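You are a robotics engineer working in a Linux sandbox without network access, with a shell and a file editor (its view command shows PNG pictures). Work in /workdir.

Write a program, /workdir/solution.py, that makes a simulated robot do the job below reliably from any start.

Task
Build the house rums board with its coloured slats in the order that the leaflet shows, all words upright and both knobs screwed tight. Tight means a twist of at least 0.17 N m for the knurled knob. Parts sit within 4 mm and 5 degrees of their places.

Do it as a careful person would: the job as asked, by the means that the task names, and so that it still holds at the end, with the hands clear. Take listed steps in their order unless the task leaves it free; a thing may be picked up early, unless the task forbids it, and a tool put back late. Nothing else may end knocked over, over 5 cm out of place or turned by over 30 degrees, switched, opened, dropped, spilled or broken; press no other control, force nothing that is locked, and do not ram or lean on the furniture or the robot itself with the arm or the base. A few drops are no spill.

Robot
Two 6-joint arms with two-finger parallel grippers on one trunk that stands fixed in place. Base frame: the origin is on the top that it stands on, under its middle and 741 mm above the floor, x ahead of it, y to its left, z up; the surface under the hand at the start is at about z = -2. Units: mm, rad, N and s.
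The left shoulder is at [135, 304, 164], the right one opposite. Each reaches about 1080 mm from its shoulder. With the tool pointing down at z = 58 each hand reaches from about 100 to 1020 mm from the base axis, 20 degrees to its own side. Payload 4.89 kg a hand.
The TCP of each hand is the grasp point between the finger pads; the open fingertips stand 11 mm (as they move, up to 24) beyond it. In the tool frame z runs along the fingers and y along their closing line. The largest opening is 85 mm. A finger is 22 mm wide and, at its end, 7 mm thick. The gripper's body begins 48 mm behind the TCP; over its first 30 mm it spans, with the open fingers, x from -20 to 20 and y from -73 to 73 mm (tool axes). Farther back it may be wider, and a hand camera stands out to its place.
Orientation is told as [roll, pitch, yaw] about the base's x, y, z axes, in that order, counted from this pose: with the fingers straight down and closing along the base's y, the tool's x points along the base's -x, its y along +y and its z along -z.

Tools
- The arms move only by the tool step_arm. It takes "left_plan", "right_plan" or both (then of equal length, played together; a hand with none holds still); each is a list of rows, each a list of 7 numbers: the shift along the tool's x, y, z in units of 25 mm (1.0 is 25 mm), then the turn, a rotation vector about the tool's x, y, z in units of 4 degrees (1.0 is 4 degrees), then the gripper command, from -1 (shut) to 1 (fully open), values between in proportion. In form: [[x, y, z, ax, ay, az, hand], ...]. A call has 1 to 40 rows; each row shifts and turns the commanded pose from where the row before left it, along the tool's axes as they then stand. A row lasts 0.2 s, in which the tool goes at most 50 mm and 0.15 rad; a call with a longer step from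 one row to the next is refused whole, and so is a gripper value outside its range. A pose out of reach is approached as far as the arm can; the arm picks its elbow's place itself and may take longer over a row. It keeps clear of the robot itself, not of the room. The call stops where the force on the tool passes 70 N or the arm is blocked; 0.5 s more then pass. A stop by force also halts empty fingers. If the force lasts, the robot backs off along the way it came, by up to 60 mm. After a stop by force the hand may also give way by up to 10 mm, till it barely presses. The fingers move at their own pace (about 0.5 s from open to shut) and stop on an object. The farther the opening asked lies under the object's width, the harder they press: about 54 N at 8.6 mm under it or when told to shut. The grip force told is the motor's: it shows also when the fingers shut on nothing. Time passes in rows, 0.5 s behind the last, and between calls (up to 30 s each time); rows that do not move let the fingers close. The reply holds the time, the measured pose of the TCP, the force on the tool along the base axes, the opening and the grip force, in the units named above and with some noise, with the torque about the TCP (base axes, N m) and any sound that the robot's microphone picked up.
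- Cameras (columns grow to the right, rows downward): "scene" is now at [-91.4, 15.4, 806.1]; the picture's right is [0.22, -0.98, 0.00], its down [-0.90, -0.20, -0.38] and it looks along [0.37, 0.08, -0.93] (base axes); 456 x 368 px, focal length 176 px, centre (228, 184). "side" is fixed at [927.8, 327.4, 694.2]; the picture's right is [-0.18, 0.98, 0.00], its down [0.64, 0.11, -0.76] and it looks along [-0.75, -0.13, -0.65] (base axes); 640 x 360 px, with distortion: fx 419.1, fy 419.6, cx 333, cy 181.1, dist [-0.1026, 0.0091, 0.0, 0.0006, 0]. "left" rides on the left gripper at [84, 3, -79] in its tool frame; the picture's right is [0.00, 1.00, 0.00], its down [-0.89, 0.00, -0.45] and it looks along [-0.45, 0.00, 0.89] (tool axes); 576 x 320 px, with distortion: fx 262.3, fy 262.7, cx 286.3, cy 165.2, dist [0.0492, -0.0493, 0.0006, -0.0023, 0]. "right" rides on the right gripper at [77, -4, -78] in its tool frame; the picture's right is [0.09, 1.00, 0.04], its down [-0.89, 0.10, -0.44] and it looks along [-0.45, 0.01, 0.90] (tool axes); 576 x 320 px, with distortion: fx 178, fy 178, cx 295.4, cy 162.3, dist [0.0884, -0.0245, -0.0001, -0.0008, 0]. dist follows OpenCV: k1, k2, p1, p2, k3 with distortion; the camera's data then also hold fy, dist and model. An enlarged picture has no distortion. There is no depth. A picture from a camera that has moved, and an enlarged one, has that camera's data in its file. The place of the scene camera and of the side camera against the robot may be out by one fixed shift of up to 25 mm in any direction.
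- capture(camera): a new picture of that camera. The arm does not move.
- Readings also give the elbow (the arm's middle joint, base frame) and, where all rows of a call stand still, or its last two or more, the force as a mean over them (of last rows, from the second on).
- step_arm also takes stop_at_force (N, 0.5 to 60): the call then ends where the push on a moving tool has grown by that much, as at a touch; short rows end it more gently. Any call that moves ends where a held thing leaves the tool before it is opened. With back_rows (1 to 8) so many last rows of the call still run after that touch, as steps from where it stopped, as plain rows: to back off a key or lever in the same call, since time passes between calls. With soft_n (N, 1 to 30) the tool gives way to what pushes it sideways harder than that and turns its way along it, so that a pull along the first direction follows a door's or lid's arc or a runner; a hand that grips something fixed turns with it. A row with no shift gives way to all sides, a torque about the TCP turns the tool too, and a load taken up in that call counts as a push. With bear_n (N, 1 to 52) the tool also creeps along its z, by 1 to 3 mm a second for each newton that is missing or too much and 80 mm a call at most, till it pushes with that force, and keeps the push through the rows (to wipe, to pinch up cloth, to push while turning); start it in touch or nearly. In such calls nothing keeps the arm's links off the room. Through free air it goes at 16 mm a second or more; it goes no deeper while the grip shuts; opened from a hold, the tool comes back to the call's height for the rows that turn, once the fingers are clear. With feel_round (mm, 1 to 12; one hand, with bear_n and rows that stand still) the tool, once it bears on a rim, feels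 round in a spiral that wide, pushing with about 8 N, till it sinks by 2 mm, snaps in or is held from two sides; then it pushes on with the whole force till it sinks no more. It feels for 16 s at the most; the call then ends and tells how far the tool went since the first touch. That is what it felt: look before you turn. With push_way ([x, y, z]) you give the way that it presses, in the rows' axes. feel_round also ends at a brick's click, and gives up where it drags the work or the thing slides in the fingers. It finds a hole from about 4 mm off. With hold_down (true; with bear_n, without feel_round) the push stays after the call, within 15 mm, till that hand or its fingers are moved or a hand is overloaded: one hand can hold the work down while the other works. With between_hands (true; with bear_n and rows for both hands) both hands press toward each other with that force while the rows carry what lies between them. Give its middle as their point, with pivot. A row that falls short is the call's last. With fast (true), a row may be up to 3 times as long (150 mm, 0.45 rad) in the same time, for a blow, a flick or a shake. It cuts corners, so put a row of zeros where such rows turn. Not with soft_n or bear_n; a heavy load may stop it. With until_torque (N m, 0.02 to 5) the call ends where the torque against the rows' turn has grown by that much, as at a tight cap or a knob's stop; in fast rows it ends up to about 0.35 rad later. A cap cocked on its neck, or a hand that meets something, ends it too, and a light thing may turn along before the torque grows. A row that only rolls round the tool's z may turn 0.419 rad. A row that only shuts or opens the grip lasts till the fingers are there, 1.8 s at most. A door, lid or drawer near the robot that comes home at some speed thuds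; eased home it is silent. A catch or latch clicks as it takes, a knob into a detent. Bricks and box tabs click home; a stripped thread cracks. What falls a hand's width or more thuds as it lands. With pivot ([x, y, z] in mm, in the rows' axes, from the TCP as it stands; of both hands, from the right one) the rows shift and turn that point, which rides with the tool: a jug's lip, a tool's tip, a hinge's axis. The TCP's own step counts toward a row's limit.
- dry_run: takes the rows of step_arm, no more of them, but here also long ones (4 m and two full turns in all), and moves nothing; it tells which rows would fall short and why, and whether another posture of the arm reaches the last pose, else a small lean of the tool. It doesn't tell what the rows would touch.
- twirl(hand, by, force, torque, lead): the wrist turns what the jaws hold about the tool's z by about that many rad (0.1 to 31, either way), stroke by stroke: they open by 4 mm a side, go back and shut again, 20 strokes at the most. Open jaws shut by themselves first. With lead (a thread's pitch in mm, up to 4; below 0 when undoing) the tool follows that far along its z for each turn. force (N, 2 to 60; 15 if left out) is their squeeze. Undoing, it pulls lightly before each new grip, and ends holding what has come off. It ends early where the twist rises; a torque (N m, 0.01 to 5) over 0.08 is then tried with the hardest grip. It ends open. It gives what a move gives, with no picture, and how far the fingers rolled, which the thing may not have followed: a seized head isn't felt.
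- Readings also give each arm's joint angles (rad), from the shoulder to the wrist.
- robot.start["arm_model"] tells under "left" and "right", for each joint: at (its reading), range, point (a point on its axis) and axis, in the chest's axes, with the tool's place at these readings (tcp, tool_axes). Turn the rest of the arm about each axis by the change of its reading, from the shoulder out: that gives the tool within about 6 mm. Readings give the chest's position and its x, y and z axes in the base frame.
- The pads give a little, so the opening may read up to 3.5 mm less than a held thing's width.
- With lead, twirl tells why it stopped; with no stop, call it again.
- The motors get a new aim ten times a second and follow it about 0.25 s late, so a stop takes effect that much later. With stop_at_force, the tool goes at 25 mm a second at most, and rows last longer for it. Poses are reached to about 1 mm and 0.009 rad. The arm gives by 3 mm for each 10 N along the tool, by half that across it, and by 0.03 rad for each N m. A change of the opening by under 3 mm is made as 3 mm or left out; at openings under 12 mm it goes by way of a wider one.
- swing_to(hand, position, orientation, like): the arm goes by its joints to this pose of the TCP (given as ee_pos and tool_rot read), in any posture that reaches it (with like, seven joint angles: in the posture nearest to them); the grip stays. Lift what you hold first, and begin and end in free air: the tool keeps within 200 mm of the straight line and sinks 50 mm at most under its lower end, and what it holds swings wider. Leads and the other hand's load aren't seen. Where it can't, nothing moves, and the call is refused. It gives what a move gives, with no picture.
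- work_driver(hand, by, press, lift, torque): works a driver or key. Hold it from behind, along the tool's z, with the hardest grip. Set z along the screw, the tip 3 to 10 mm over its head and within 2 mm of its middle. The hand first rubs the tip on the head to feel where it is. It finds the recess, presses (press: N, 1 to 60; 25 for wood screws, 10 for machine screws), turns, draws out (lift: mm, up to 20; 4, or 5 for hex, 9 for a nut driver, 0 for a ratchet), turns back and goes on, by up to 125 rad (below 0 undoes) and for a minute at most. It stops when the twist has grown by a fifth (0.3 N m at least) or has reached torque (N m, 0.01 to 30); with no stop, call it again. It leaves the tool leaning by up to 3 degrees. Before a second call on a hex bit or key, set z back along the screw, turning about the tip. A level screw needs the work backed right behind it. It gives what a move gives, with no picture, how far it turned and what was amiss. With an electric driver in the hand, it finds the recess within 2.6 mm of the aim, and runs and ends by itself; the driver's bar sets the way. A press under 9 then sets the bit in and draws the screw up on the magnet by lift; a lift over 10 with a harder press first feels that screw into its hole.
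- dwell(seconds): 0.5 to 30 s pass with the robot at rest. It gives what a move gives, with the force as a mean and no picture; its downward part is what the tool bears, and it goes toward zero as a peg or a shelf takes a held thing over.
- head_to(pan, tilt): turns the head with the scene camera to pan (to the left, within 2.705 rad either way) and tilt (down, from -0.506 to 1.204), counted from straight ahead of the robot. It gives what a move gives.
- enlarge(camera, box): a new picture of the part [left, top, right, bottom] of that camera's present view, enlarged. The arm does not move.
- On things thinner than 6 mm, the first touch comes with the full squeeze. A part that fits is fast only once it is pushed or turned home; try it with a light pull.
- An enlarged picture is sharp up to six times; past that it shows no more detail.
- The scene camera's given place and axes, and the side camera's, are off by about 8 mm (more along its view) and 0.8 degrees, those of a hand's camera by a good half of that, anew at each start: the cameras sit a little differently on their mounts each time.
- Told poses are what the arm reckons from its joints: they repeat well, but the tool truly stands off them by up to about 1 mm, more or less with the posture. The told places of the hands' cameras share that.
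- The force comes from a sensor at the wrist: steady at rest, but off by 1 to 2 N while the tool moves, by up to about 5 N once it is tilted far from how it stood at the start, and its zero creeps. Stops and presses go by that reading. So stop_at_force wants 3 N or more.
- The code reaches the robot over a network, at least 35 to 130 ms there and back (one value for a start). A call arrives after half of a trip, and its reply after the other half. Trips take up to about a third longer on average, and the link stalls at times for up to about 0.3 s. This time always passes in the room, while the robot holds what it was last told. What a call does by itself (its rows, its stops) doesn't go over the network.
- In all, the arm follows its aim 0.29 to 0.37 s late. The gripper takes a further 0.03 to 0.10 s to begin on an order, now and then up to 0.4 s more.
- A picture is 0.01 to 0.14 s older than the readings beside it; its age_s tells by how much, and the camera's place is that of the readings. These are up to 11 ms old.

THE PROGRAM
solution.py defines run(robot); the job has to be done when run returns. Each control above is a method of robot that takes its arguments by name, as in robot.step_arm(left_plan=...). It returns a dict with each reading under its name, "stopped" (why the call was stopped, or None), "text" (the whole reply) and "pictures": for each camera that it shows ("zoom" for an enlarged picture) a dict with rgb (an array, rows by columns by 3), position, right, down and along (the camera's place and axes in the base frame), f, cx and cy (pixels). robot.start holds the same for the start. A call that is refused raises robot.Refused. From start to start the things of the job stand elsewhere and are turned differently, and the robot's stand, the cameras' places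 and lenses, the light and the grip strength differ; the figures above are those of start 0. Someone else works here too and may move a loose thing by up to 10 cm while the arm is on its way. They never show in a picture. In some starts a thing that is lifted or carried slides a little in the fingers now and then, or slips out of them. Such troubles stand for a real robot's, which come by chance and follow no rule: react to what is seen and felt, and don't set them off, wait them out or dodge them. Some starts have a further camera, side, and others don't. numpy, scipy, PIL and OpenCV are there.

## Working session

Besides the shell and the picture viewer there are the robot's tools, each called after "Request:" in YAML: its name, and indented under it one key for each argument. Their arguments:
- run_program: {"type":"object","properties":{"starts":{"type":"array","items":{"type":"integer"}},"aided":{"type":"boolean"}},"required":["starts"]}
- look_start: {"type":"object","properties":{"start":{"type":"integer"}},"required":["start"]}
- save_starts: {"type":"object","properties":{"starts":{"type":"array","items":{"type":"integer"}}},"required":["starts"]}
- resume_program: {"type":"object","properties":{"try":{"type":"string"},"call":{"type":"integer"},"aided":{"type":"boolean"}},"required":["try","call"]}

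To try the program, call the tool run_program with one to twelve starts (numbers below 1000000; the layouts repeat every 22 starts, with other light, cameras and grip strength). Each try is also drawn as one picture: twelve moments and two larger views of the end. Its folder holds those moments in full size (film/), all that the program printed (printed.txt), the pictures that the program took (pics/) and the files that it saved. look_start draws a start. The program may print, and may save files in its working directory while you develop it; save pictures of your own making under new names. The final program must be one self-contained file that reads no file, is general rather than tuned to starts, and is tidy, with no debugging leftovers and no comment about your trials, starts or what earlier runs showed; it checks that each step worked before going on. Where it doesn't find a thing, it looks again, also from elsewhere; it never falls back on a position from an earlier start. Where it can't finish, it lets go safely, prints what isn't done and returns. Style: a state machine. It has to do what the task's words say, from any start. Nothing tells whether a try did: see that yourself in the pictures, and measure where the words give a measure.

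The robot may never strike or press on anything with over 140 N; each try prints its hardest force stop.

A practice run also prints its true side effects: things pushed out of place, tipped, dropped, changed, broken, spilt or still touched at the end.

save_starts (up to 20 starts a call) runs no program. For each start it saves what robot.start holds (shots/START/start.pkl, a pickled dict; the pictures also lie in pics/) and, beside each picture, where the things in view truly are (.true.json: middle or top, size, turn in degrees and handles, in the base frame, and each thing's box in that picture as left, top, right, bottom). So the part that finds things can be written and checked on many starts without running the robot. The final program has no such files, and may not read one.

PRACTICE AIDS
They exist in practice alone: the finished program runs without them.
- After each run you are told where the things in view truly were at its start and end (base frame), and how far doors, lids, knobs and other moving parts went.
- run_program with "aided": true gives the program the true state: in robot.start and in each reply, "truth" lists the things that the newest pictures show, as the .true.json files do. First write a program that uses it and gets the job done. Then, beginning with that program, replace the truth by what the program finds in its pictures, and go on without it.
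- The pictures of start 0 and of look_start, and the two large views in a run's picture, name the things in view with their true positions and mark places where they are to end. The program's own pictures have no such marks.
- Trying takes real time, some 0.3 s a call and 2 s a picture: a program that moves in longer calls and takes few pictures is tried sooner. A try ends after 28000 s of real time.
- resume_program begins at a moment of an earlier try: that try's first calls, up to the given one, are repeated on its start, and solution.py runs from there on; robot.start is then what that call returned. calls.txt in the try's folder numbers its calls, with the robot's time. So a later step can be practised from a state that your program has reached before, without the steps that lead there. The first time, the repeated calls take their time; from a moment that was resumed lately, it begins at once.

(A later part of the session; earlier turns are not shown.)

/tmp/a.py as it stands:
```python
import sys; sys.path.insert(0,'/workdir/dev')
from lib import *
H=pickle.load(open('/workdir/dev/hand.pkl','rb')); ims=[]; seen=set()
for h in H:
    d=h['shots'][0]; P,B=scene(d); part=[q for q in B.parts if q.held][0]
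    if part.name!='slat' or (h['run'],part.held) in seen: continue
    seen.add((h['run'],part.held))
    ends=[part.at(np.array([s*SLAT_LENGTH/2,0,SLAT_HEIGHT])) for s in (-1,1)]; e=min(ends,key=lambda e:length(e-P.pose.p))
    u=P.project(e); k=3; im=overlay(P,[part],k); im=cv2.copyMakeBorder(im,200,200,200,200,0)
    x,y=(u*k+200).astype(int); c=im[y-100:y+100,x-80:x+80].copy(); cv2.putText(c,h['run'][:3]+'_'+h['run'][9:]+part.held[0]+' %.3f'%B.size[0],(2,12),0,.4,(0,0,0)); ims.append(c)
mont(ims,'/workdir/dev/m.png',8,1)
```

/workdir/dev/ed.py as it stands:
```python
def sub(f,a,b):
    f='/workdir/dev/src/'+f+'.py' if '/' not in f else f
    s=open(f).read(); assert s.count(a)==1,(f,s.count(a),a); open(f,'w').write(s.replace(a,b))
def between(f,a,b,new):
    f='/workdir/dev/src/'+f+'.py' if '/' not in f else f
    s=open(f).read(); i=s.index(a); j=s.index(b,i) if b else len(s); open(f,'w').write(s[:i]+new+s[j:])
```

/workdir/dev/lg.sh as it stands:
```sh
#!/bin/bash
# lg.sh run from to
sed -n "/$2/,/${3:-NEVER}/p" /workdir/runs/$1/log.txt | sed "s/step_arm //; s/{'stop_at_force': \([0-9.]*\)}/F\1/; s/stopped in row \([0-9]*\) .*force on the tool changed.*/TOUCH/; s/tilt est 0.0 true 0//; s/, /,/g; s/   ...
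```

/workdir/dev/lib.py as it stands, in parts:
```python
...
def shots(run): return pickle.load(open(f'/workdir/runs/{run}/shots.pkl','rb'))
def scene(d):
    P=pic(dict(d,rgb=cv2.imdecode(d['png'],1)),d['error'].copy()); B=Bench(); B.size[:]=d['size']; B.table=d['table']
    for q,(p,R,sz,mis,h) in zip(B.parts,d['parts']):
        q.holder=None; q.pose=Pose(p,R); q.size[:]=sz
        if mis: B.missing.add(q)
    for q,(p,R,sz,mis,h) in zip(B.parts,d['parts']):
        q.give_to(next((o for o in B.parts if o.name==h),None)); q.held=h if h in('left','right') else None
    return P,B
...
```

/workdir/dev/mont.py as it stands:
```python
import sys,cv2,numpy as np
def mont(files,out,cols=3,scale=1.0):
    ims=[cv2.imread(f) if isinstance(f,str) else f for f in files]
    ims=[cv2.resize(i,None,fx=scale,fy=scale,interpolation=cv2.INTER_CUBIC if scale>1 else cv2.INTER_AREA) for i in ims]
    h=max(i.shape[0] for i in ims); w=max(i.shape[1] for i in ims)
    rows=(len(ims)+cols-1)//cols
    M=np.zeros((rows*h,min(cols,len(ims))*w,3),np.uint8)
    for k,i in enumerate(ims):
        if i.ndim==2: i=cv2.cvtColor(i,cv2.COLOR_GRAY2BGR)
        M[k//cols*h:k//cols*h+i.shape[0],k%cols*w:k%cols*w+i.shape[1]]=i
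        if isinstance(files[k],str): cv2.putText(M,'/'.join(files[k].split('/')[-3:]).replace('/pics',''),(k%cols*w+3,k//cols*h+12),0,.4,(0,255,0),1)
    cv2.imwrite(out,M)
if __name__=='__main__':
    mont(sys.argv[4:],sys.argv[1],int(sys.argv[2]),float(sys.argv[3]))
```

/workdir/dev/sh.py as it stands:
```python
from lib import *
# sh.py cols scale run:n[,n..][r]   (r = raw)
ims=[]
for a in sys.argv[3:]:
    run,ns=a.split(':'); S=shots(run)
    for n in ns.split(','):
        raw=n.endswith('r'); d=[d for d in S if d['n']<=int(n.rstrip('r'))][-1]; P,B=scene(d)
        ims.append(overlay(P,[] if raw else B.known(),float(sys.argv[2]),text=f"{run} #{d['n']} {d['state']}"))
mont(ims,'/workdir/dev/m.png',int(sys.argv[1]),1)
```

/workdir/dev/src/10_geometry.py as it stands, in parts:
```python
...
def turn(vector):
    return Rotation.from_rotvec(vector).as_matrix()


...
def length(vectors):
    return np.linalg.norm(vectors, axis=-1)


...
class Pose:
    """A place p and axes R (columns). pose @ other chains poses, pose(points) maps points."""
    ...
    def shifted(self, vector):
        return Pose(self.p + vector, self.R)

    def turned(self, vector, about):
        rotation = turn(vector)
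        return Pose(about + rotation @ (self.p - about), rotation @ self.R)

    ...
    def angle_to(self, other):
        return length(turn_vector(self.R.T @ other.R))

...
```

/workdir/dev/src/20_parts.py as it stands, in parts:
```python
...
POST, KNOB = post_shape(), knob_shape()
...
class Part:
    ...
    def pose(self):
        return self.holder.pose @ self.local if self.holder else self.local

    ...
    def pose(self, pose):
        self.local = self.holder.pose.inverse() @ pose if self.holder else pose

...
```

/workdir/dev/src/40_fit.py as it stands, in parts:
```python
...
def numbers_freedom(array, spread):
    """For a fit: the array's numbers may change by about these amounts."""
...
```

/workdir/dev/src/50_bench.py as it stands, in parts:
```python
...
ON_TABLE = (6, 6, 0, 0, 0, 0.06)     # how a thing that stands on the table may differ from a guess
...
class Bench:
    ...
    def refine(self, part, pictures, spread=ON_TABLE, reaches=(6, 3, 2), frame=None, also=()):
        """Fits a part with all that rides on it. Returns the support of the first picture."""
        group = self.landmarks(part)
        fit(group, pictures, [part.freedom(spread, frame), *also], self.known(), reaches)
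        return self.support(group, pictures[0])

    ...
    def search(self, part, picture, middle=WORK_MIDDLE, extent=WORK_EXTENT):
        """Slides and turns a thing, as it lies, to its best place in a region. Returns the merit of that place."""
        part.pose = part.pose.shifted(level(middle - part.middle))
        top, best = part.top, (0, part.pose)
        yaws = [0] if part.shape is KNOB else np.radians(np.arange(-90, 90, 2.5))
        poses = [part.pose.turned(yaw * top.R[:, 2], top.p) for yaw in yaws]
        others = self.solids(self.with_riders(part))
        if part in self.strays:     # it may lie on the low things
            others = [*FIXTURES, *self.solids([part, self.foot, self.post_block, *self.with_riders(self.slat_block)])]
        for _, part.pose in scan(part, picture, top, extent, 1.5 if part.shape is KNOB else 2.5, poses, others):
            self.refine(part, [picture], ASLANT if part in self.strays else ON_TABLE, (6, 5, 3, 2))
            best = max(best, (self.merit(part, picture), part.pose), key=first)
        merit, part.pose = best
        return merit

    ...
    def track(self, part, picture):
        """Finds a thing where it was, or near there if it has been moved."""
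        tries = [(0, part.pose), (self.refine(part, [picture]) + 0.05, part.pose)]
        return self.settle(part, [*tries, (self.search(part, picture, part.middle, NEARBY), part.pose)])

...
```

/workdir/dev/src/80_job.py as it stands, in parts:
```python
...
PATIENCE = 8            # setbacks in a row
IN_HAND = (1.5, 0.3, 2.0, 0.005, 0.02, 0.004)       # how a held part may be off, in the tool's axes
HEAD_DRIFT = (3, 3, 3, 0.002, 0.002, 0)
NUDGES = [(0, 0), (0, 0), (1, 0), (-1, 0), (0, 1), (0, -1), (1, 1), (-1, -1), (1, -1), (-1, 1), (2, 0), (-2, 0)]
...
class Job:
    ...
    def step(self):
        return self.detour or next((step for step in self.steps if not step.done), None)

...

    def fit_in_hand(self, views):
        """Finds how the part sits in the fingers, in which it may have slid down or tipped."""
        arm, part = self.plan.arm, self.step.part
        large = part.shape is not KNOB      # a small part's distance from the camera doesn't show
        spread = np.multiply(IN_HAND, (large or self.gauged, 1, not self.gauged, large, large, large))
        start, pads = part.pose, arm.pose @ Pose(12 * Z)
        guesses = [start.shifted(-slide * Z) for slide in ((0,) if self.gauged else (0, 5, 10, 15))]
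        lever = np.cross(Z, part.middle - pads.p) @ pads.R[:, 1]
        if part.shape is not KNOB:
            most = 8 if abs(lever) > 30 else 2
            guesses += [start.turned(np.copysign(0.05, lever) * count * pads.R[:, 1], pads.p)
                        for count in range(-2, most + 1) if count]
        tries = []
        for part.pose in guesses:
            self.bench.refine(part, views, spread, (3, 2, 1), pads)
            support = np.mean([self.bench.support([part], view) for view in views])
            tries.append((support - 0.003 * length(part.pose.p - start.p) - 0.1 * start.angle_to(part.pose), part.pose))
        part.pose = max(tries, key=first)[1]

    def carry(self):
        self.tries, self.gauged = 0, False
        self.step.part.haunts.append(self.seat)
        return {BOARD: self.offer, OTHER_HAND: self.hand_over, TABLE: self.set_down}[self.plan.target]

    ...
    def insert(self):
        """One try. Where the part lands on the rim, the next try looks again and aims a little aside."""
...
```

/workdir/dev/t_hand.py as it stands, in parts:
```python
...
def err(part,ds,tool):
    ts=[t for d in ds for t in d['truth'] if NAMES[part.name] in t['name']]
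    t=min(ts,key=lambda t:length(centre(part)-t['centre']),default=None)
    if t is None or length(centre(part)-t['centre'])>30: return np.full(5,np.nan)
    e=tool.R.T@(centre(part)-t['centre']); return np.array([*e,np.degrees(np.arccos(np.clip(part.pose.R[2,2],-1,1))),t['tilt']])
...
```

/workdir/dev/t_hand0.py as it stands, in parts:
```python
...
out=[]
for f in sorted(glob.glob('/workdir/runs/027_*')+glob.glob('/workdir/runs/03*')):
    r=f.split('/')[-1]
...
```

View /workdir/dev/m.png

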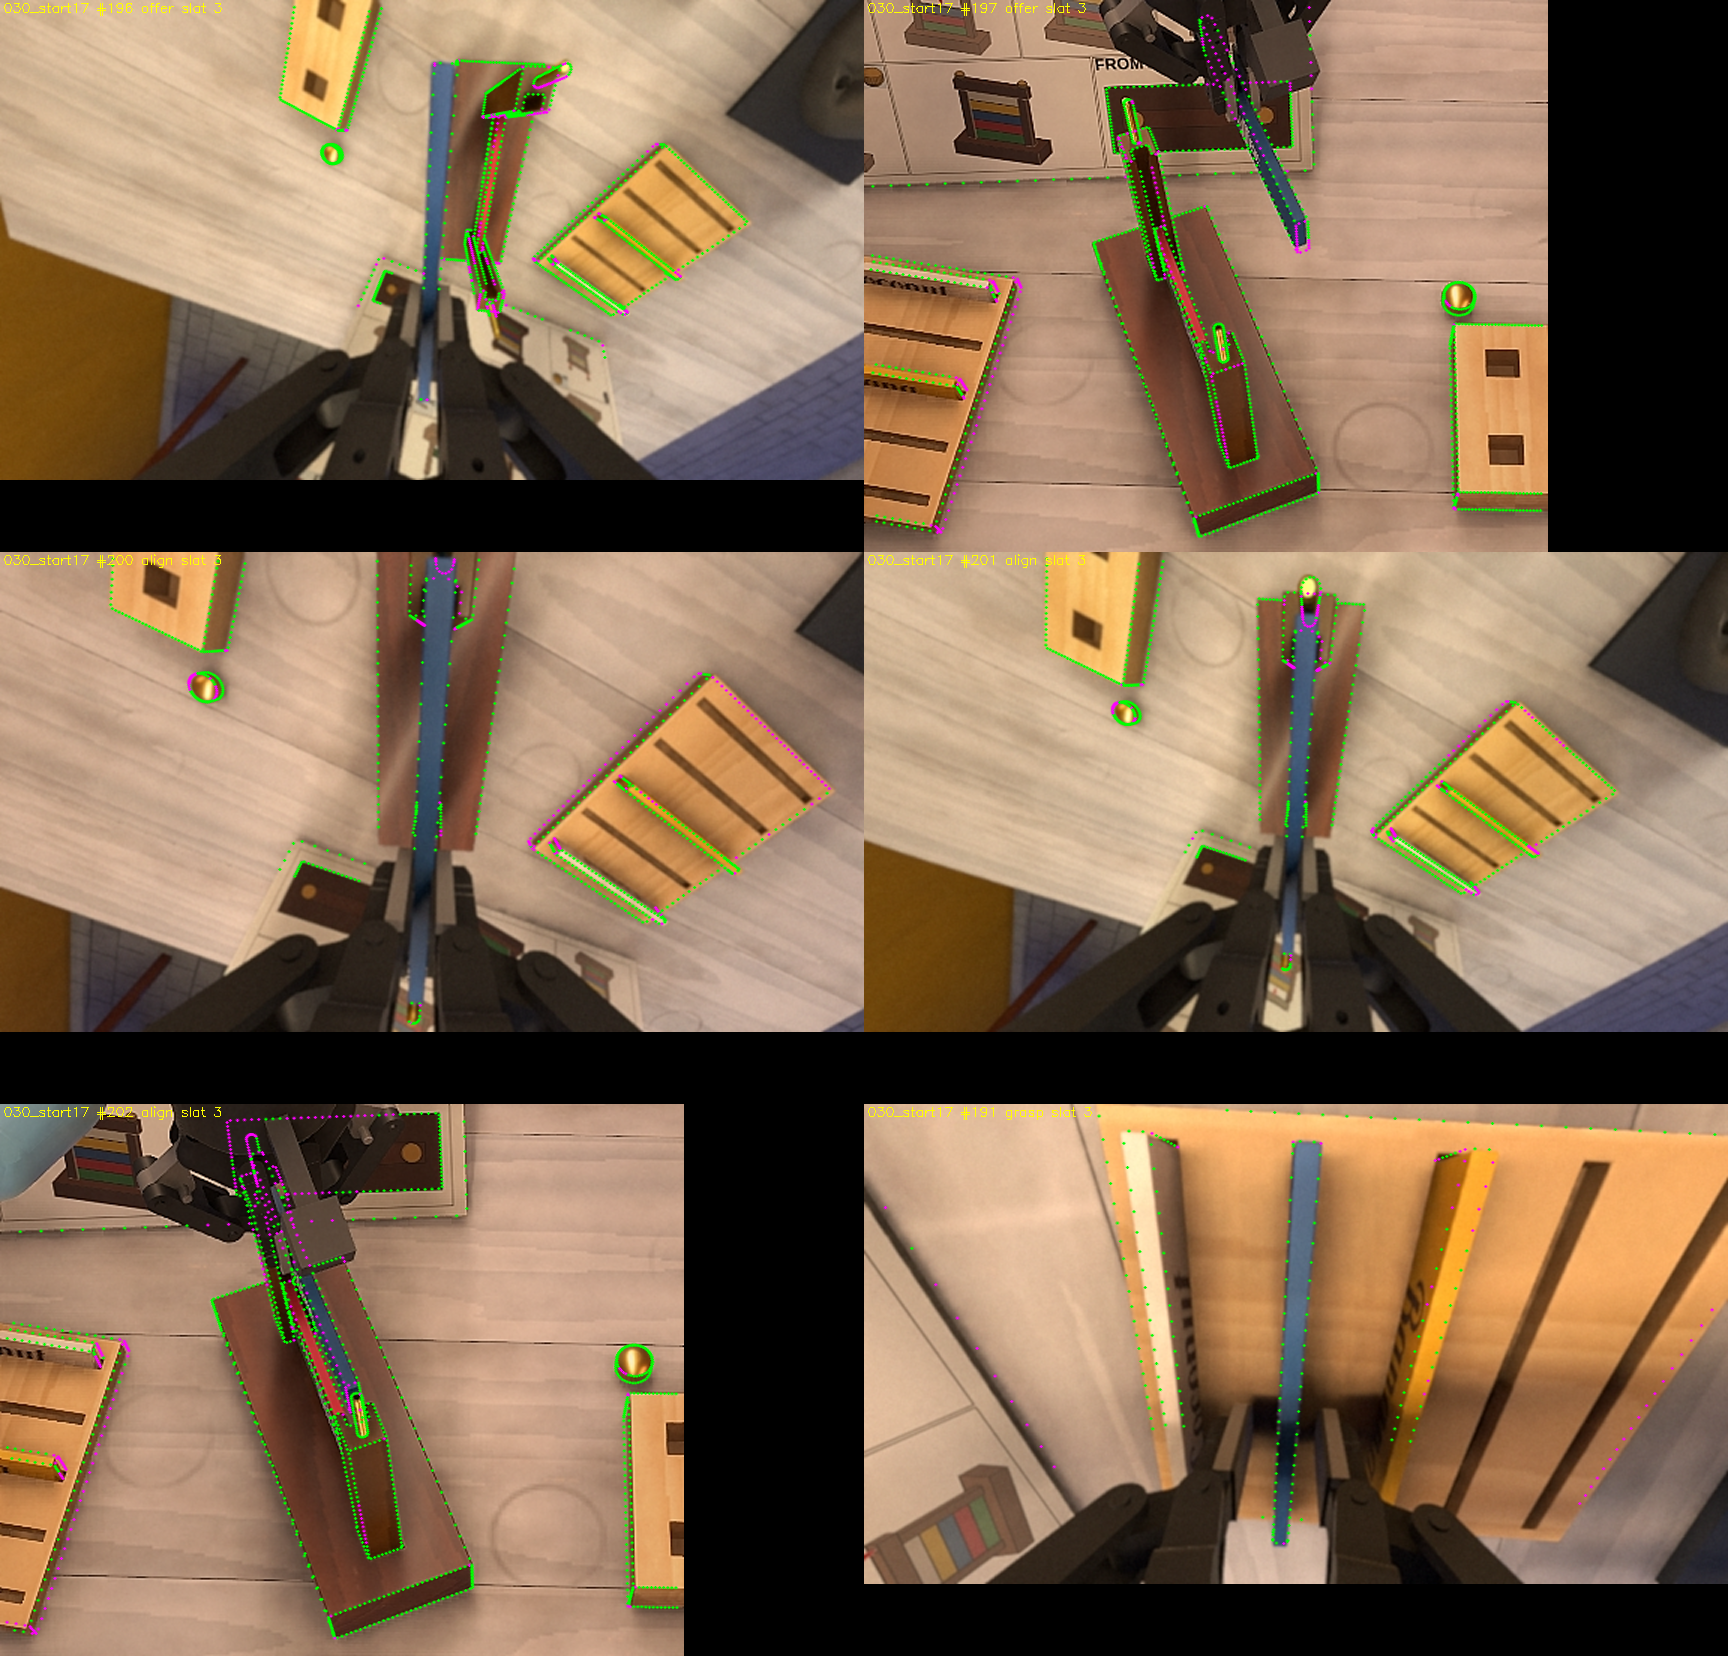

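```bash
cd /workdir/dev; sed -i 's/x,y=(u\*k+200).astype(int);/x,y=(np.maximum(u,0)*k+200).astype(int);/; s/+. %.3f.%B.size\[0\]/+" f%d v%d"%(P.focal[0],u[1])/' /tmp/a.py; python3 /tmp/a.py
```

```text
(no output)
```

View /workdir/dev/m.png

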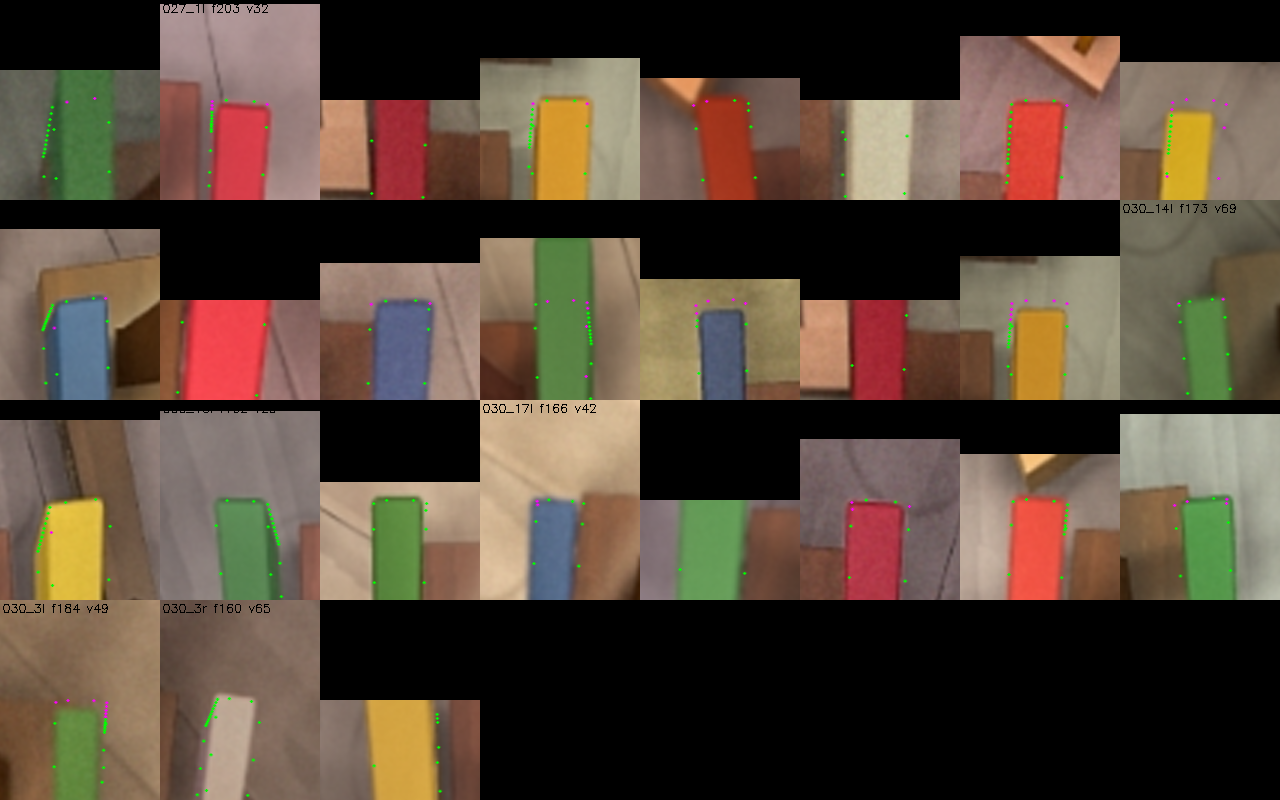

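```bash
cd /workdir
W=190 bash dev/lg.sh 030_start0 "hand_over slat 1" "survey" | head -24;  W=190 bash dev/lg.sh 030_start2 "hand_over rail" "survey" | head -20; cd dev; python3 sh.py 2 1.3 030_start0:236,254 030_start2:402,403
```

```text
== hand_over slat 1 call 229 t 447
 #230 l [404.7,-101.5,429.2] [-1.569,-0.005,0.874] [2.5,-4.5,5.1] [0.52,0.54,0.28] 27.9
 inhand slat ['0.71','0.66'] moved [0.5 -4.4 -0.5] [-0.1 0.3 -1.1] ERR [2.2 -4.3 -0.1] yaw -0.9 tilt est 0.1 true 0 bana
 #233 l [401.9,-99.5,429.8] [-1.569,-0.005,0.892] [1.9,-4.6,6.1] [0.6,0.65,0.36] 27.9
 plan board cpu 0.0 right at [18.8 0. 35.5] x [-1. 0. 0.] z [0. 0. -1.] seat [329.3 149.1 38.1] polar [0.9 620.8 177.5 0. 0. -1.1]
== approach slat 1 call 234 t 454
 #235 r [463.0,-66.3,525.6] [0.002,-0.002,0.878] [-1.0,-0.6,0.0] [0.09,-0.16,-0.01] 26.4
 refine slat 0.36 moved [-0.3 -2.6 0.] [0. -0. -0.3] ERR [2.4 -6.3 -0.5] yaw -1.1 tilt est 0.1 true 0 bana
!! Setback('the slat is not where it should be')
== recover slat 1 call 236 t 459
 #237 r [462.1,-66.0,601.0] [0.002,-0.004,0.878] [-0.8,-0.2,-0.5] [0.03,-0.09,-0.01] 26.4
 #238 l [401.9,-99.5,429.6] [-1.569,-0.005,0.892] [1.7,-4.3,6.1] [0.62,0.65,0.34] 27.9
 #239 l [402.2,-100.2,469.3] [-1.569,-0.005,0.892] [2.3,-4.8,5.6] [0.55,0.59,0.33] 27.9
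== survey slat 1 call 239 t 465
== hand_over slat 1 call 247 t 477
 #248 l [400.3,-96.8,429.6] [-1.566,-0.009,0.902] [1.3,-4.9,6.2] [0.6,0.67,0.45] 27.9
 inhand slat ['0.66','0.77'] moved [-1.6 2.5 0.2] [-0.1 -0.5 1.4] ERR [0.8 -3.8 -0.4] yaw -0.2 tilt est 0.7 true 1 bana
 #251 l [402.1,-97.0,430.6] [-1.564,0.004,0.874] [1.6,-5.3,6.2] [0.62,0.64,0.46] 27.9
 plan board cpu 0.0 right at [18.8 0. 35.5] x [-1. 0. 0.] z [0. 0. -1.] seat [329.3 149.1 38.1] polar [0.9 620.8 177.5 0. 0. -1.1]
== approach slat 1 call 252 t 486
 #253 r [461.6,-65.2,526.4] [0.007,0.005,0.878] [-0.3,0.0,-0.8] [0.01,-0.05,-0.01] 26.4
 refine slat 0.42 moved [0.4 -2.8 0.] [0. -0. -0.5] ERR [1.1 -7.1 -0.] yaw -0.3 tilt est 0.3 true 1 bana
!! Setback('the slat is not where it should be')
== recover slat 1 call 254 t 491
== hand_over rail call 394 t 672
 #395 l [384.9,-151.5,397.0] [-1.361,-0.298,0.749] [-5.4,-3.0,1.2] [0.33,0.02,0.81] 29.2
 #396 l [401.3,-115.0,429.6] [-1.571,0.003,0.878] [-6.3,-3.0,1.1] [0.2,0.19,0.9] 29.2
 inhand rail ['0.38','0.21'] moved [-0. -3.5 0.4] [0. -0. 2.9] ERR [-7.4 -35.3 0.8] yaw 34.0 tilt est 0.2 true 0 titl
 #399 l [402.0,-115.0,429.5] [-1.574,0.0,0.827] [-6.0,-2.7,0.8] [0.2,0.14,0.86] 29.2
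 plan board cpu 0.0 right at [0. 0. 26.6] x [1. 0. 0.] z [0. 0. -1.] seat [364.7 14.5 182.7] polar [0.7 513.3 290.4 0. 0. 1.1]
== approach rail call 400 t 684
 #401 r [449.6,-77.5,516.3] [-0.005,0.007,0.876] [0.3,-0.8,-0.9] [0.12,0.05,-0.01] 44.8
 refine rail 0.23 moved [-1.3 -0.2 0.] [-0. -0. -0.1] ERR [-8.4 -36.4 1.] yaw 33.9 tilt est 0.2 true 0 titl
!! Setback('the rail is not where it should be')
== recover rail call 402 t 689
 #403 r [449.1,-77.5,592.5] [-0.007,0.003,0.876] [0.8,-0.6,-0.7] [0.1,0.12,-0.02] 44.8
 #404 l [402.0,-115.2,429.3] [-1.574,0.0,0.827] [-6.0,-2.5,0.5] [0.16,0.12,0.86] 29.2
 #405 l [402.5,-115.5,468.9] [-1.574,0.0,0.827] [-6.4,-2.9,1.1] [0.23,0.17,0.91] 29.2
== survey rail call 405 t 696
== hand_over rail call 413 t 708
 #414 l [417.3,-130.4,430.2] [-1.567,0.005,1.178] [-5.0,-1.2,1.1] [0.08,0.26,0.42] 29.2
 inhand rail ['0.22','0.33'] moved [-2.1 2.7 0.1] [0.1 0.2 -1.4] ERR [-10.4 -33.6 1.3] yaw 32.6 tilt est 0.2 true 0 titl
 #417 l [415.9,-132.7,429.6] [-1.571,0.005,1.206] [-4.8,-1.2,0.8] [0.07,0.23,0.39] 29.2
 plan board cpu 0.0 right at [0. 0. 26.6] x [-1. 0. 0.] z [0. 0. -1.] seat [364.7 14.5 182.7] polar [0.7 513.4 290.4 0. 0. 1.1]
```

View /workdir/dev/m.png

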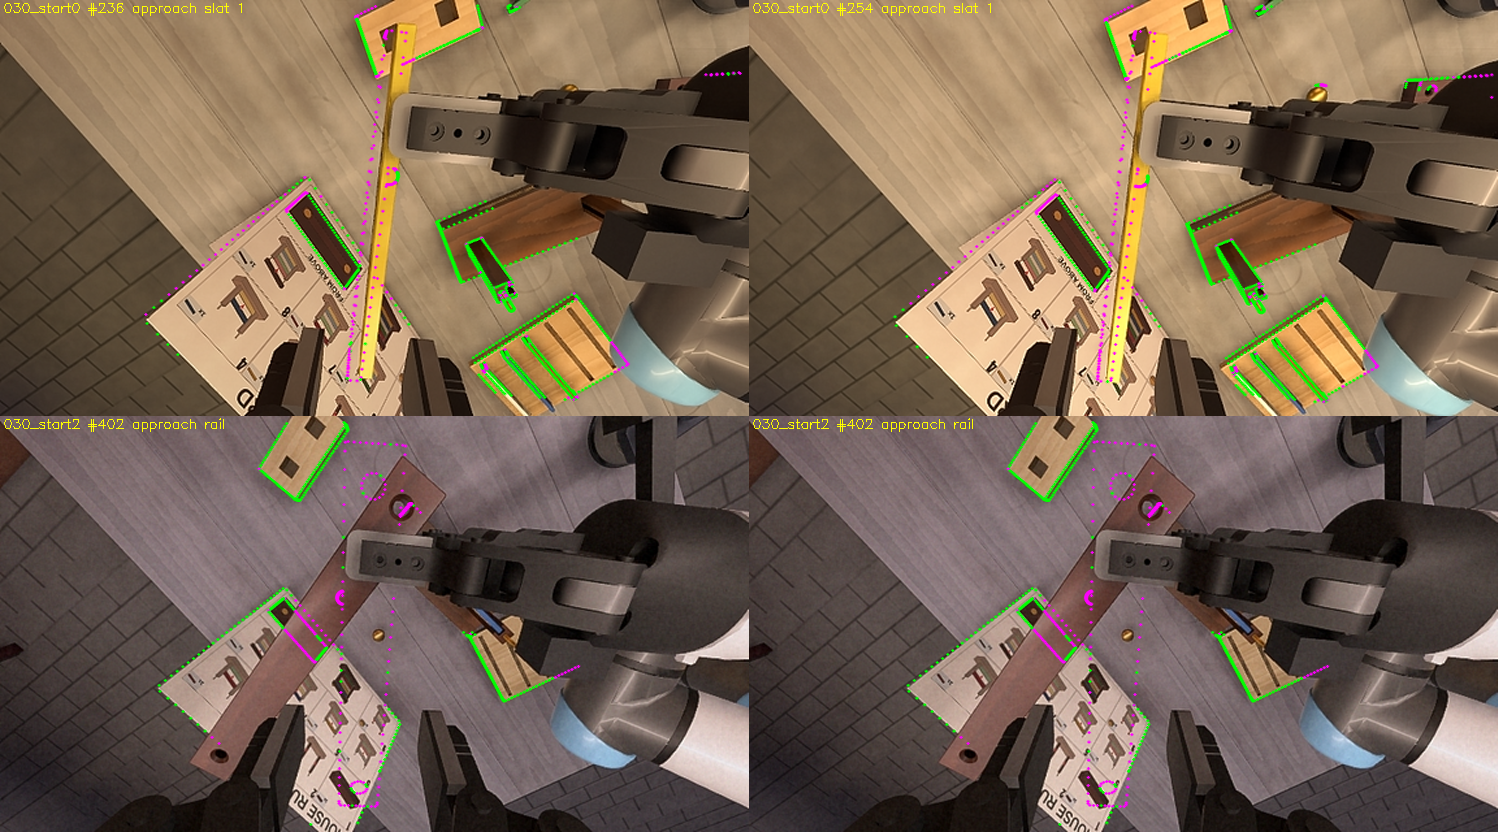

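```bash
cd /workdir/dev && cp -r src old/src_v4 && cat > /tmp/e.py <<'E'
import sys; sys.path.insert(0,'/workdir/dev')
from ed import *
between('80_job','    def fit_in_hand(self','    def carry(self','''    def fit_in_hand(self, views):
        """Finds how the part sits in the fingers, in which it may have slid down or tipped. The head's view is last."""
        arm, part = self.plan.arm, self.step.part
        x, _, z = 0.1 * Z - arm.pose.R[2]
        start, pads = part.pose, arm.pose @ Pose(12 * Z, turn(np.arctan2(x, z) * Y))
        guesses = [start.shifted(slide * pads.R[:, 2]) for slide in ((0,) if self.gauged else (0, 4, 8, 12, 16))]
        if part.shape is KNOB:      # so small a part's distance from the camera doesn't show
            spread = (1.5 * self.gauged, 0.3, 2 * (not self.gauged), 0, 0, 0)
        else:
            spread = (0, 0.3, 2 * (not self.gauged), 0.005, 0.02, 0.004)
            lever = -(part.middle - pads.p) @ pads.R[:, 0]
            tips = np.copysign(0.05, lever) * np.arange(-2, 14 if abs(lever) > 30 else 3)
            guesses += [start.turned(tip * pads.R[:, 1], pads.p) for tip in tips if tip]
        tries, head = [], copy(views[-1])
        for part.pose in guesses:
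            head.error = views[-1].error.copy()
            self.bench.refine(part, [*views[:-1], head], spread, (3, 2, 1), pads, [numbers_freedom(head.error, NUIS)])
            support = np.mean([self.bench.support([part], view) for view in (*views[:-1], head)])
            tries.append((support - 0.003 * length(part.pose.p - start.p) - 0.1 * start.angle_to(part.pose), part.pose))
        part.pose = max(tries, key=first)[1]

''')
sub('80_job',"IN_HAND = (1.5, 0.3, 2.0, 0.005, 0.02, 0.004)       # how a held part may be off, in the tool's axes\n","NUIS = (1.5, 1.5, 0, 0, 0, 0)\n")
E
python3 /tmp/e.py; time python3 t_hand.py | sed 's/  */ /g'
```

```text
post 33 moved rms [0.14 0.42 1.39 0.54] max [0.65 0.79 4.99 2.04] err rms before [1.1 0.44 1.14] after [0.86 0.47 0.91]
 22 027_start19 [ 2.8 0.8 -15.7 0.1 0. ] [-1.1 0.7 -0.1 0.3 0. ] [-1.1 -0.3 0.1 0.5 1. ] [-3.7 -0.1 15.7 0.1]
slat 55 moved rms [0.02 0.31 1.15 0.58] max [0.13 0.85 3.47 2.16] err rms before [0.92 0.42 0.65] after [0.91 0.45 1.24]
 25 027_start19 [ 0.5 -0. -4. 0.3 4. ] [-0.5 -0.5 -3.1 5.4 4. ] [-0.8 -0.6 -5.4 1.3 1. ] [ 0.1 -0.4 -3.4 -4.9]
 45 027_start8 [-4.6 0.3 4.4 0.2 1. ] [-4. 0.5 1.9 3.7 1. ] [-3.3 0.4 1.2 2.5 1. ] [-0. 0. -1.6 4.2]
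 55 030_start11 [-0.3 -0.6 -2.8 0.2 3. ] [-0.8 -0.6 -2.1 3. 3. ] [-0.8 0.3 -1.8 0.3 3. ] [ 0.1 -0.1 -1.2 -5.7]
 58 030_start11 [ 0.3 -0. -7.1 0.1 8. ] [-0.8 0.1 -3. 6.9 8. ] [-1.7 0.2 4.3 0.6 1. ] [-0.8 0.2 8.7 -7.1]
 59 030_start11 [-0.6 -0.4 -3.4 0.1 3. ] [-1. -0.3 -1.8 3.1 3. ] [-0.3 0.4 -2.4 2.5 3. ] [ 0. -0.1 -0.2 -3.1]
 66 030_start12 [ 0.2 -0.3 -3.1 0.1 2. ] [-0.2 -0.4 0.1 2.4 2. ] [ 0.3 -0.6 0.3 0.4 1. ] [ 0. 0.1 2.3 -2.3]
 67 030_start12 [ 0.3 -0.7 -4.5 0. 3. ] [-0.4 -0.4 1.2 3.3 3. ] [-0. 0.1 -3.4 0.3 0. ] [-0. -0.1 0.6 -3.3]
 76 030_start14 [ -0.1 0.3 -11. 0.2 5. ] [-0.3 -0.5 -3. 2.6 5. ] [-0.2 0.1 -4. 1. 3. ] [-0.4 -0.4 6.8 -2.7]
 110 030_start3 [ 0.2 0.4 -4.1 0.3 4. ] [-0.1 -0.7 -2.1 5.3 4. ] [-0.7 0.1 -2.4 0.5 0. ] [-0. 0.1 1.2 -3.2]
knob 17 moved rms [0. 0.14 0.69 0. ] max [0.01 0.29 1.22 0. ] err rms before [0.79 0.35 0.83] after [0.79 0.29 0.7 ]
rail 9 moved rms [0.11 0.39 3.43 0.44] max [0.27 0.82 9.96 1.1 ] err rms before [0.48 0.32 1.06] after [0.55 0.54 1.22]
real	0m51.793s
user	1m39.849s
sys	0m0.598s
```

```bash
cd /workdir/dev && cat > t_over.py <<'E'
from lib import *
from multiprocessing import Pool
import t_hand as TH
cases=[]
for f in sorted(glob.glob('/workdir/runs/027_*')+glob.glob('/workdir/runs/03*')):
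    r=f.split('/')[-1]
    try: S=shots(r)
    except Exception: continue
    n=0
    for i,d in enumerate(S):
        if d['state'].startswith('approach') and S[i-1]['state'].startswith('hand_over') and n<3:
            n+=1; cases.append((r,S[i:i+1+S[i+1]['state'].startswith('grasp')]))
def one(k):
    r,ds=cases[k]; P,B=scene(ds[0]); part=[q for q in B.parts if q.held][0]; B.strays.add(part); tool=Pose(*ds[0]['tools'][('left','right').index(part.held)][:2])
    out=[r,ds[0]['n'],part.name,TH.err(part,ds,tool).round(1)]
    m=B.search(part,P,part.middle,(70,70)); out+=['%.2f'%m]
    V=[P]
    for d in ds:
        if d is not ds[0]: V.insert(0,scene(d)[0])
        s=B.refine(part,V,(3,3,3,.02,.02,.02),(6,3,2,1)); out+=['%.2f'%s,TH.err(part,ds,tool).round(1)]
    return ' '.join(map(str,out))
for o in Pool(2).map(one,range(len(cases))): print(' '.join(o.split()))
E
python3 t_over.py
```

```text
027_start1 137 slat [-0.3 -0.9 0.8 0.3 1. ] 0.87 0.86 [-1. -0.4 -3.4 2.6 1. ] 0.81 [-0.9 -0.4 -3.5 2.6 1. ]
027_start12 299 slat [nan nan nan nan nan] 0.62 0.62 [nan nan nan nan nan]
027_start12 317 slat [nan nan nan nan nan] 0.86 0.86 [nan nan nan nan nan]
027_start12 335 slat [nan nan nan nan nan] 0.77 0.75 [nan nan nan nan nan]
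027_start13 145 slat [-0.1 -1. -1.4 0.4 1. ] 0.91 0.92 [nan nan nan nan nan] 0.81 [nan nan nan nan nan]
027_start13 191 slat [ 0.1 -0.7 0.2 0.3 0. ] 0.93 0.93 [0.6 0.3 1.3 2.9 0. ] 0.91 [1.1 0.3 0.9 3. 0. ]
027_start13 237 slat [ 0.6 -0.9 -0.5 0.1 0. ] 0.92 0.92 [ 0.3 -0. 0.4 3.2 0. ] 0.86 [ 0.8 -0.1 -0. 3.4 0. ]
027_start8 206 slat [-1.5 -1. 3.7 0.3 1. ] 0.96 0.96 [ 0.1 -0. 1.6 1.8 1. ] 0.94 [ 0.2 -0.2 0.8 1.3 1. ]
030_start0 139 post [-1.6 -0.2 -2. 0.2 1. ] 0.83 0.82 [-1.4 1.3 2.5 0.7 1. ] 0.78 [-1. 1.2 1.1 0.8 1. ]
030_start0 236 slat [-2.7 -3.7 0.5 0.1 0. ] 0.90 0.90 [nan nan nan nan nan]
030_start0 254 slat [-0.7 -4.3 0. 0.3 1. ] 0.87 0.88 [nan nan nan nan nan]
030_start12 229 slat [ 1.1 -1.4 -0.4 0.2 0. ] 0.89 0.90 [ 0.6 -0.4 1.4 2.4 0. ] 0.87 [ 0.6 -0.4 1.7 2.9 0. ]
030_start14 136 post [-2.7 1.1 -0.9 0.1 1. ] 0.22 0.24 [nan nan nan nan nan] 0.17 [nan nan nan nan nan]
030_start16 290 slat [ 0.4 1. -0.7 0.2 0. ] 0.40 0.41 [ 5.1 -26.3 -3. 8.3 0. ] 0.18 [ 5.8 -25.9 -3.7 8.1 0. ]
030_start16 361 rail [-0.2 -1.6 1.1 0.1 0. ] 0.80 0.79 [nan nan nan nan nan] 0.82 [nan nan nan nan nan]
030_start2 230 slat [ 0.1 -2.3 -0. 0.1 0. ] 0.93 0.93 [-0.7 -0.1 -0.9 0.8 0. ] 0.87 [-0.6 -0.2 -1.1 0.7 0. ]
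030_start2 402 rail [nan nan nan nan nan] 0.87 0.87 [ 0.2 0. -1.6 1. 0. ]
030_start2 420 rail [nan nan nan nan nan] 0.86 0.86 [ 0.4 1. -0.6 1. 0. ]
030_start21 217 slat [ 0.8 -0.8 -1. 0.3 0. ] 0.89 0.89 [ 0.3 0.8 -0.5 1.4 0. ] 0.79 [ 0.5 0.4 -0.8 0.6 0. ]
030_start3 231 slat [1. 3. 0. 0.2 1. ] 0.75 0.77 [nan nan nan nan nan] 0.73 [nan nan nan nan nan]
030_start3 364 rail [-0.4 2.3 -1. 0.3 0. ] 0.75 0.75 [-0.2 0.6 -1.1 3.1 0. ] 0.76 [-0. 0.3 -1.2 2.1 0. ]
030_start4 139 post [-0.4 -1.6 -1.9 0.2 1. ] 0.51 0.52 [ 2.5 1.8 -18.5 0.8 1. ] 0.66 [ 2.7 1.7 -17.6 0.5 1. ]
```

```bash
cd /workdir/dev && python3 - <<'E'
from ed import *
sub('50_bench',"ASLANT if part in self.strays else ON_TABLE, (6, 5, 3, 2))","ASLANT if part in self.strays and not part.holder else ON_TABLE, (6, 5, 3, 2))")
sub('/workdir/dev/t_over.py',"m=B.search(part,P,part.middle,(70,70))","m=B.track(part,P)")
sub('/workdir/dev/t_over.py',"(3,3,3,.02,.02,.02),(6,3,2,1)","(2,2,2,.004,.004,.02),(3,2,1)")
sub('/workdir/dev/t_over.py',"out=[r,","ds0=ds; ds=ds; out=[r,")
E
python3 t_over.py
```

```text
027_start1 137 slat [-0.3 -0.9 0.8 0.3 1. ] 1.00 0.86 [-1. -0.4 -3.3 2.5 1. ] 0.81 [-0.9 -0.4 -3.5 2.5 1. ]
027_start12 299 slat [nan nan nan nan nan] 1.00 0.64 [nan nan nan nan nan]
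027_start12 317 slat [nan nan nan nan nan] 1.00 0.83 [nan nan nan nan nan]
027_start12 335 slat [nan nan nan nan nan] 1.00 0.53 [nan nan nan nan nan]
027_start13 145 slat [-0.1 -1. -1.4 0.4 1. ] 1.00 0.88 [-0.4 0.2 -1.5 0.3 1. ] 0.80 [-0.1 -0. -1.8 0.3 1. ]
027_start13 191 slat [ 0.1 -0.7 0.2 0.3 0. ] 1.00 0.89 [ 0.3 0.6 -0.8 0.3 0. ] 0.90 [ 0.4 0.6 -0.9 0.3 0. ]
027_start13 237 slat [ 0.6 -0.9 -0.5 0.1 0. ] 1.00 0.87 [ 0. 0.4 -1.1 0.1 0. ] 0.83 [ 0.1 0.4 -1.2 0.1 0. ]
027_start8 206 slat [-1.5 -1. 3.7 0.3 1. ] 1.00 0.96 [-0.1 0. 1. 0.4 1. ] 0.94 [ 0. -0.1 0.1 0.5 1. ]
030_start0 139 post [-1.6 -0.2 -2. 0.2 1. ] 1.00 0.82 [-1.3 1.3 2.4 0.7 1. ] 0.77 [-1.2 1.2 1.4 0.7 1. ]
030_start0 236 slat [-2.7 -3.7 0.5 0.1 0. ] 1.00 0.80 [-0.2 0.7 -0.3 0.4 0. ]
030_start0 254 slat [-0.7 -4.3 0. 0.3 1. ] 1.00 0.83 [-0.9 0.2 -0.1 0.5 1. ]
030_start12 229 slat [ 1.1 -1.4 -0.4 0.2 0. ] 1.00 0.89 [ 0.5 -0.4 -0.5 0.2 0. ] 0.84 [ 0.4 -0.4 -0.7 0.3 0. ]
030_start14 136 post [-2.7 1.1 -0.9 0.1 1. ] 1.00 0.79 [-0.4 0.5 1.5 0.4 1. ] 0.72 [-0.7 0.8 1.1 0.6 1. ]
030_start16 290 slat [ 0.4 1. -0.7 0.2 0. ] 1.00 0.81 [-0.4 0.1 -0.6 0.4 0. ] 0.83 [-0.3 -0.2 -0.8 0.8 0. ]
030_start16 361 rail [-0.2 -1.6 1.1 0.1 0. ] 1.00 0.84 [-0.5 -0.4 -1.1 0.6 0. ] 0.83 [-0.4 -0.5 -0.9 0.6 0. ]
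030_start2 230 slat [ 0.1 -2.3 -0. 0.1 0. ] 1.00 0.89 [-0.8 0. -1.1 0.1 0. ] 0.87 [-0.7 -0.1 -1.5 0.2 0. ]
030_start2 402 rail [nan nan nan nan nan] 1.00 0.88 [ 0.3 -0.2 -1.8 1.9 0. ]
030_start2 420 rail [nan nan nan nan nan] 1.00 0.60 [-16.4 -10.2 -1. 1.4 0. ]
030_start21 217 slat [ 0.8 -0.8 -1. 0.3 0. ] 1.00 0.84 [ 0.2 0.6 -1.5 0.3 0. ] 0.81 [ 0.5 0.3 -1.2 0.3 0. ]
030_start3 231 slat [1. 3. 0. 0.2 1. ] 1.00 0.79 [-0.7 0. 0.3 0.3 1. ] 0.69 [-0.3 -0.2 -0.4 0.5 1. ]
030_start3 364 rail [-0.4 2.3 -1. 0.3 0. ] 1.00 0.75 [-0.2 -0.1 -1.1 0.3 0. ] 0.75 [-0.1 -0.1 -1.2 0.3 0. ]
030_start4 139 post [-0.4 -1.6 -1.9 0.2 1. ] 1.00 0.80 [-0.8 0.3 1.8 0.1 1. ] 0.75 [-0.5 0.2 0. 0.4 1. ]
```

```bash
cd /workdir/dev && python3 - <<'E'
from ed import *
sub('/workdir/dev/t_over.py',"if d is not ds[0]: V.insert(0,scene(d)[0])","if d is not ds[0]: V=[scene(d)[0]]; B.track(part,V[0])")
sub('/workdir/dev/t_over.py',"(2,2,2,.004,.004,.02)","(2,2,2,0,0,.02)")
E
python3 t_over.py | awk '{$4=$5=$6=$7=$8="";print}' | sed 's/  */ /g'
```

```text
027_start1 137 slat ] 1.00 0.86 [-1. -0.4 -3.3 2.5 1. ] 0.82 [-1.2 -0.3 -2.9 2.5 1. ]
027_start12 299 slat 1.00 0.64 [nan nan nan nan nan]
027_start12 317 slat 1.00 0.83 [nan nan nan nan nan]
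027_start12 335 slat 1.00 0.53 [nan nan nan nan nan]
027_start13 145 slat ] 1.00 0.88 [-0.4 0.2 -1.5 0.4 1. ] 0.90 [1.7 0.1 2.3 6.5 1. ]
027_start13 191 slat 0. ] 1.00 0.89 [ 0.3 0.6 -0.8 0.3 0. ] 0.91 [ 0.7 0.6 -0.1 0.3 0. ]
027_start13 237 slat 0. ] 1.00 0.87 [ 0. 0.4 -1.1 0.1 0. ] 0.90 [-29.6 -0.7 -1.5 6.4 0. ]
027_start8 206 slat ] 1.00 0.96 [-0.1 0. 1. 0.3 1. ] 0.93 [-1.1 -0.3 0.8 0.3 1. ]
030_start0 139 post ] 1.00 0.82 [-1.3 1.3 2.3 0.7 1. ] 0.84 [-2.6 1.2 1.6 0.7 1. ]
030_start0 236 slat ] 1.00 0.78 [-0.3 0.7 -0.1 0.1 0. ]
030_start0 254 slat ] 1.00 0.81 [-0.9 0.2 0.1 0.3 1. ]
030_start12 229 slat 0. ] 1.00 0.89 [ 0.5 -0.4 -0.5 0.2 0. ] 0.84 [-1.8 -0.4 0.2 0.2 0. ]
030_start14 136 post ] 1.00 0.72 [0.5 0. 1. 0.1 1. ] 0.75 [-2.8 0.4 2. 0.1 1. ]
030_start16 290 slat 0. ] 1.00 0.79 [-0.4 0.1 -0.5 0.2 0. ] 0.79 [-0.2 -0.4 -0.2 0.2 0. ]
030_start16 361 rail ] 1.00 0.84 [-0.5 -0.4 -1. 0.6 0. ] 0.91 [ 0.1 -0.8 0.4 2.6 0. ]
030_start2 230 slat 0. ] 1.00 0.89 [-0.8 0. -1.1 0.1 0. ] 0.88 [-0.7 -0.2 -1.6 0.1 0. ]
030_start2 402 rail 1.00 0.88 [ 0.3 -0.2 -1.8 1.9 0. ]
030_start2 420 rail 1.00 0.60 [-16.3 -10.2 -1.1 1.4 0. ]
030_start21 217 slat 0. ] 1.00 0.84 [ 0.2 0.6 -1.5 0.3 0. ] 0.87 [ 0.7 -0. -0.7 0.3 0. ]
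030_start3 231 slat ] 1.00 0.78 [-1.6 -0. 1.2 0.2 1. ] 0.71 [-0.4 -0.5 -0.9 0.2 1. ]
030_start3 364 rail ] 1.00 0.75 [-0.2 -0.1 -1.1 0.3 0. ] 0.76 [ 0.1 -0.1 -0.7 0.3 0. ]
030_start4 139 post ] 1.00 0.76 [-0.7 0.6 2.2 0.2 1. ] 0.75 [-2.5 -0. 1.6 0.2 1. ]
```

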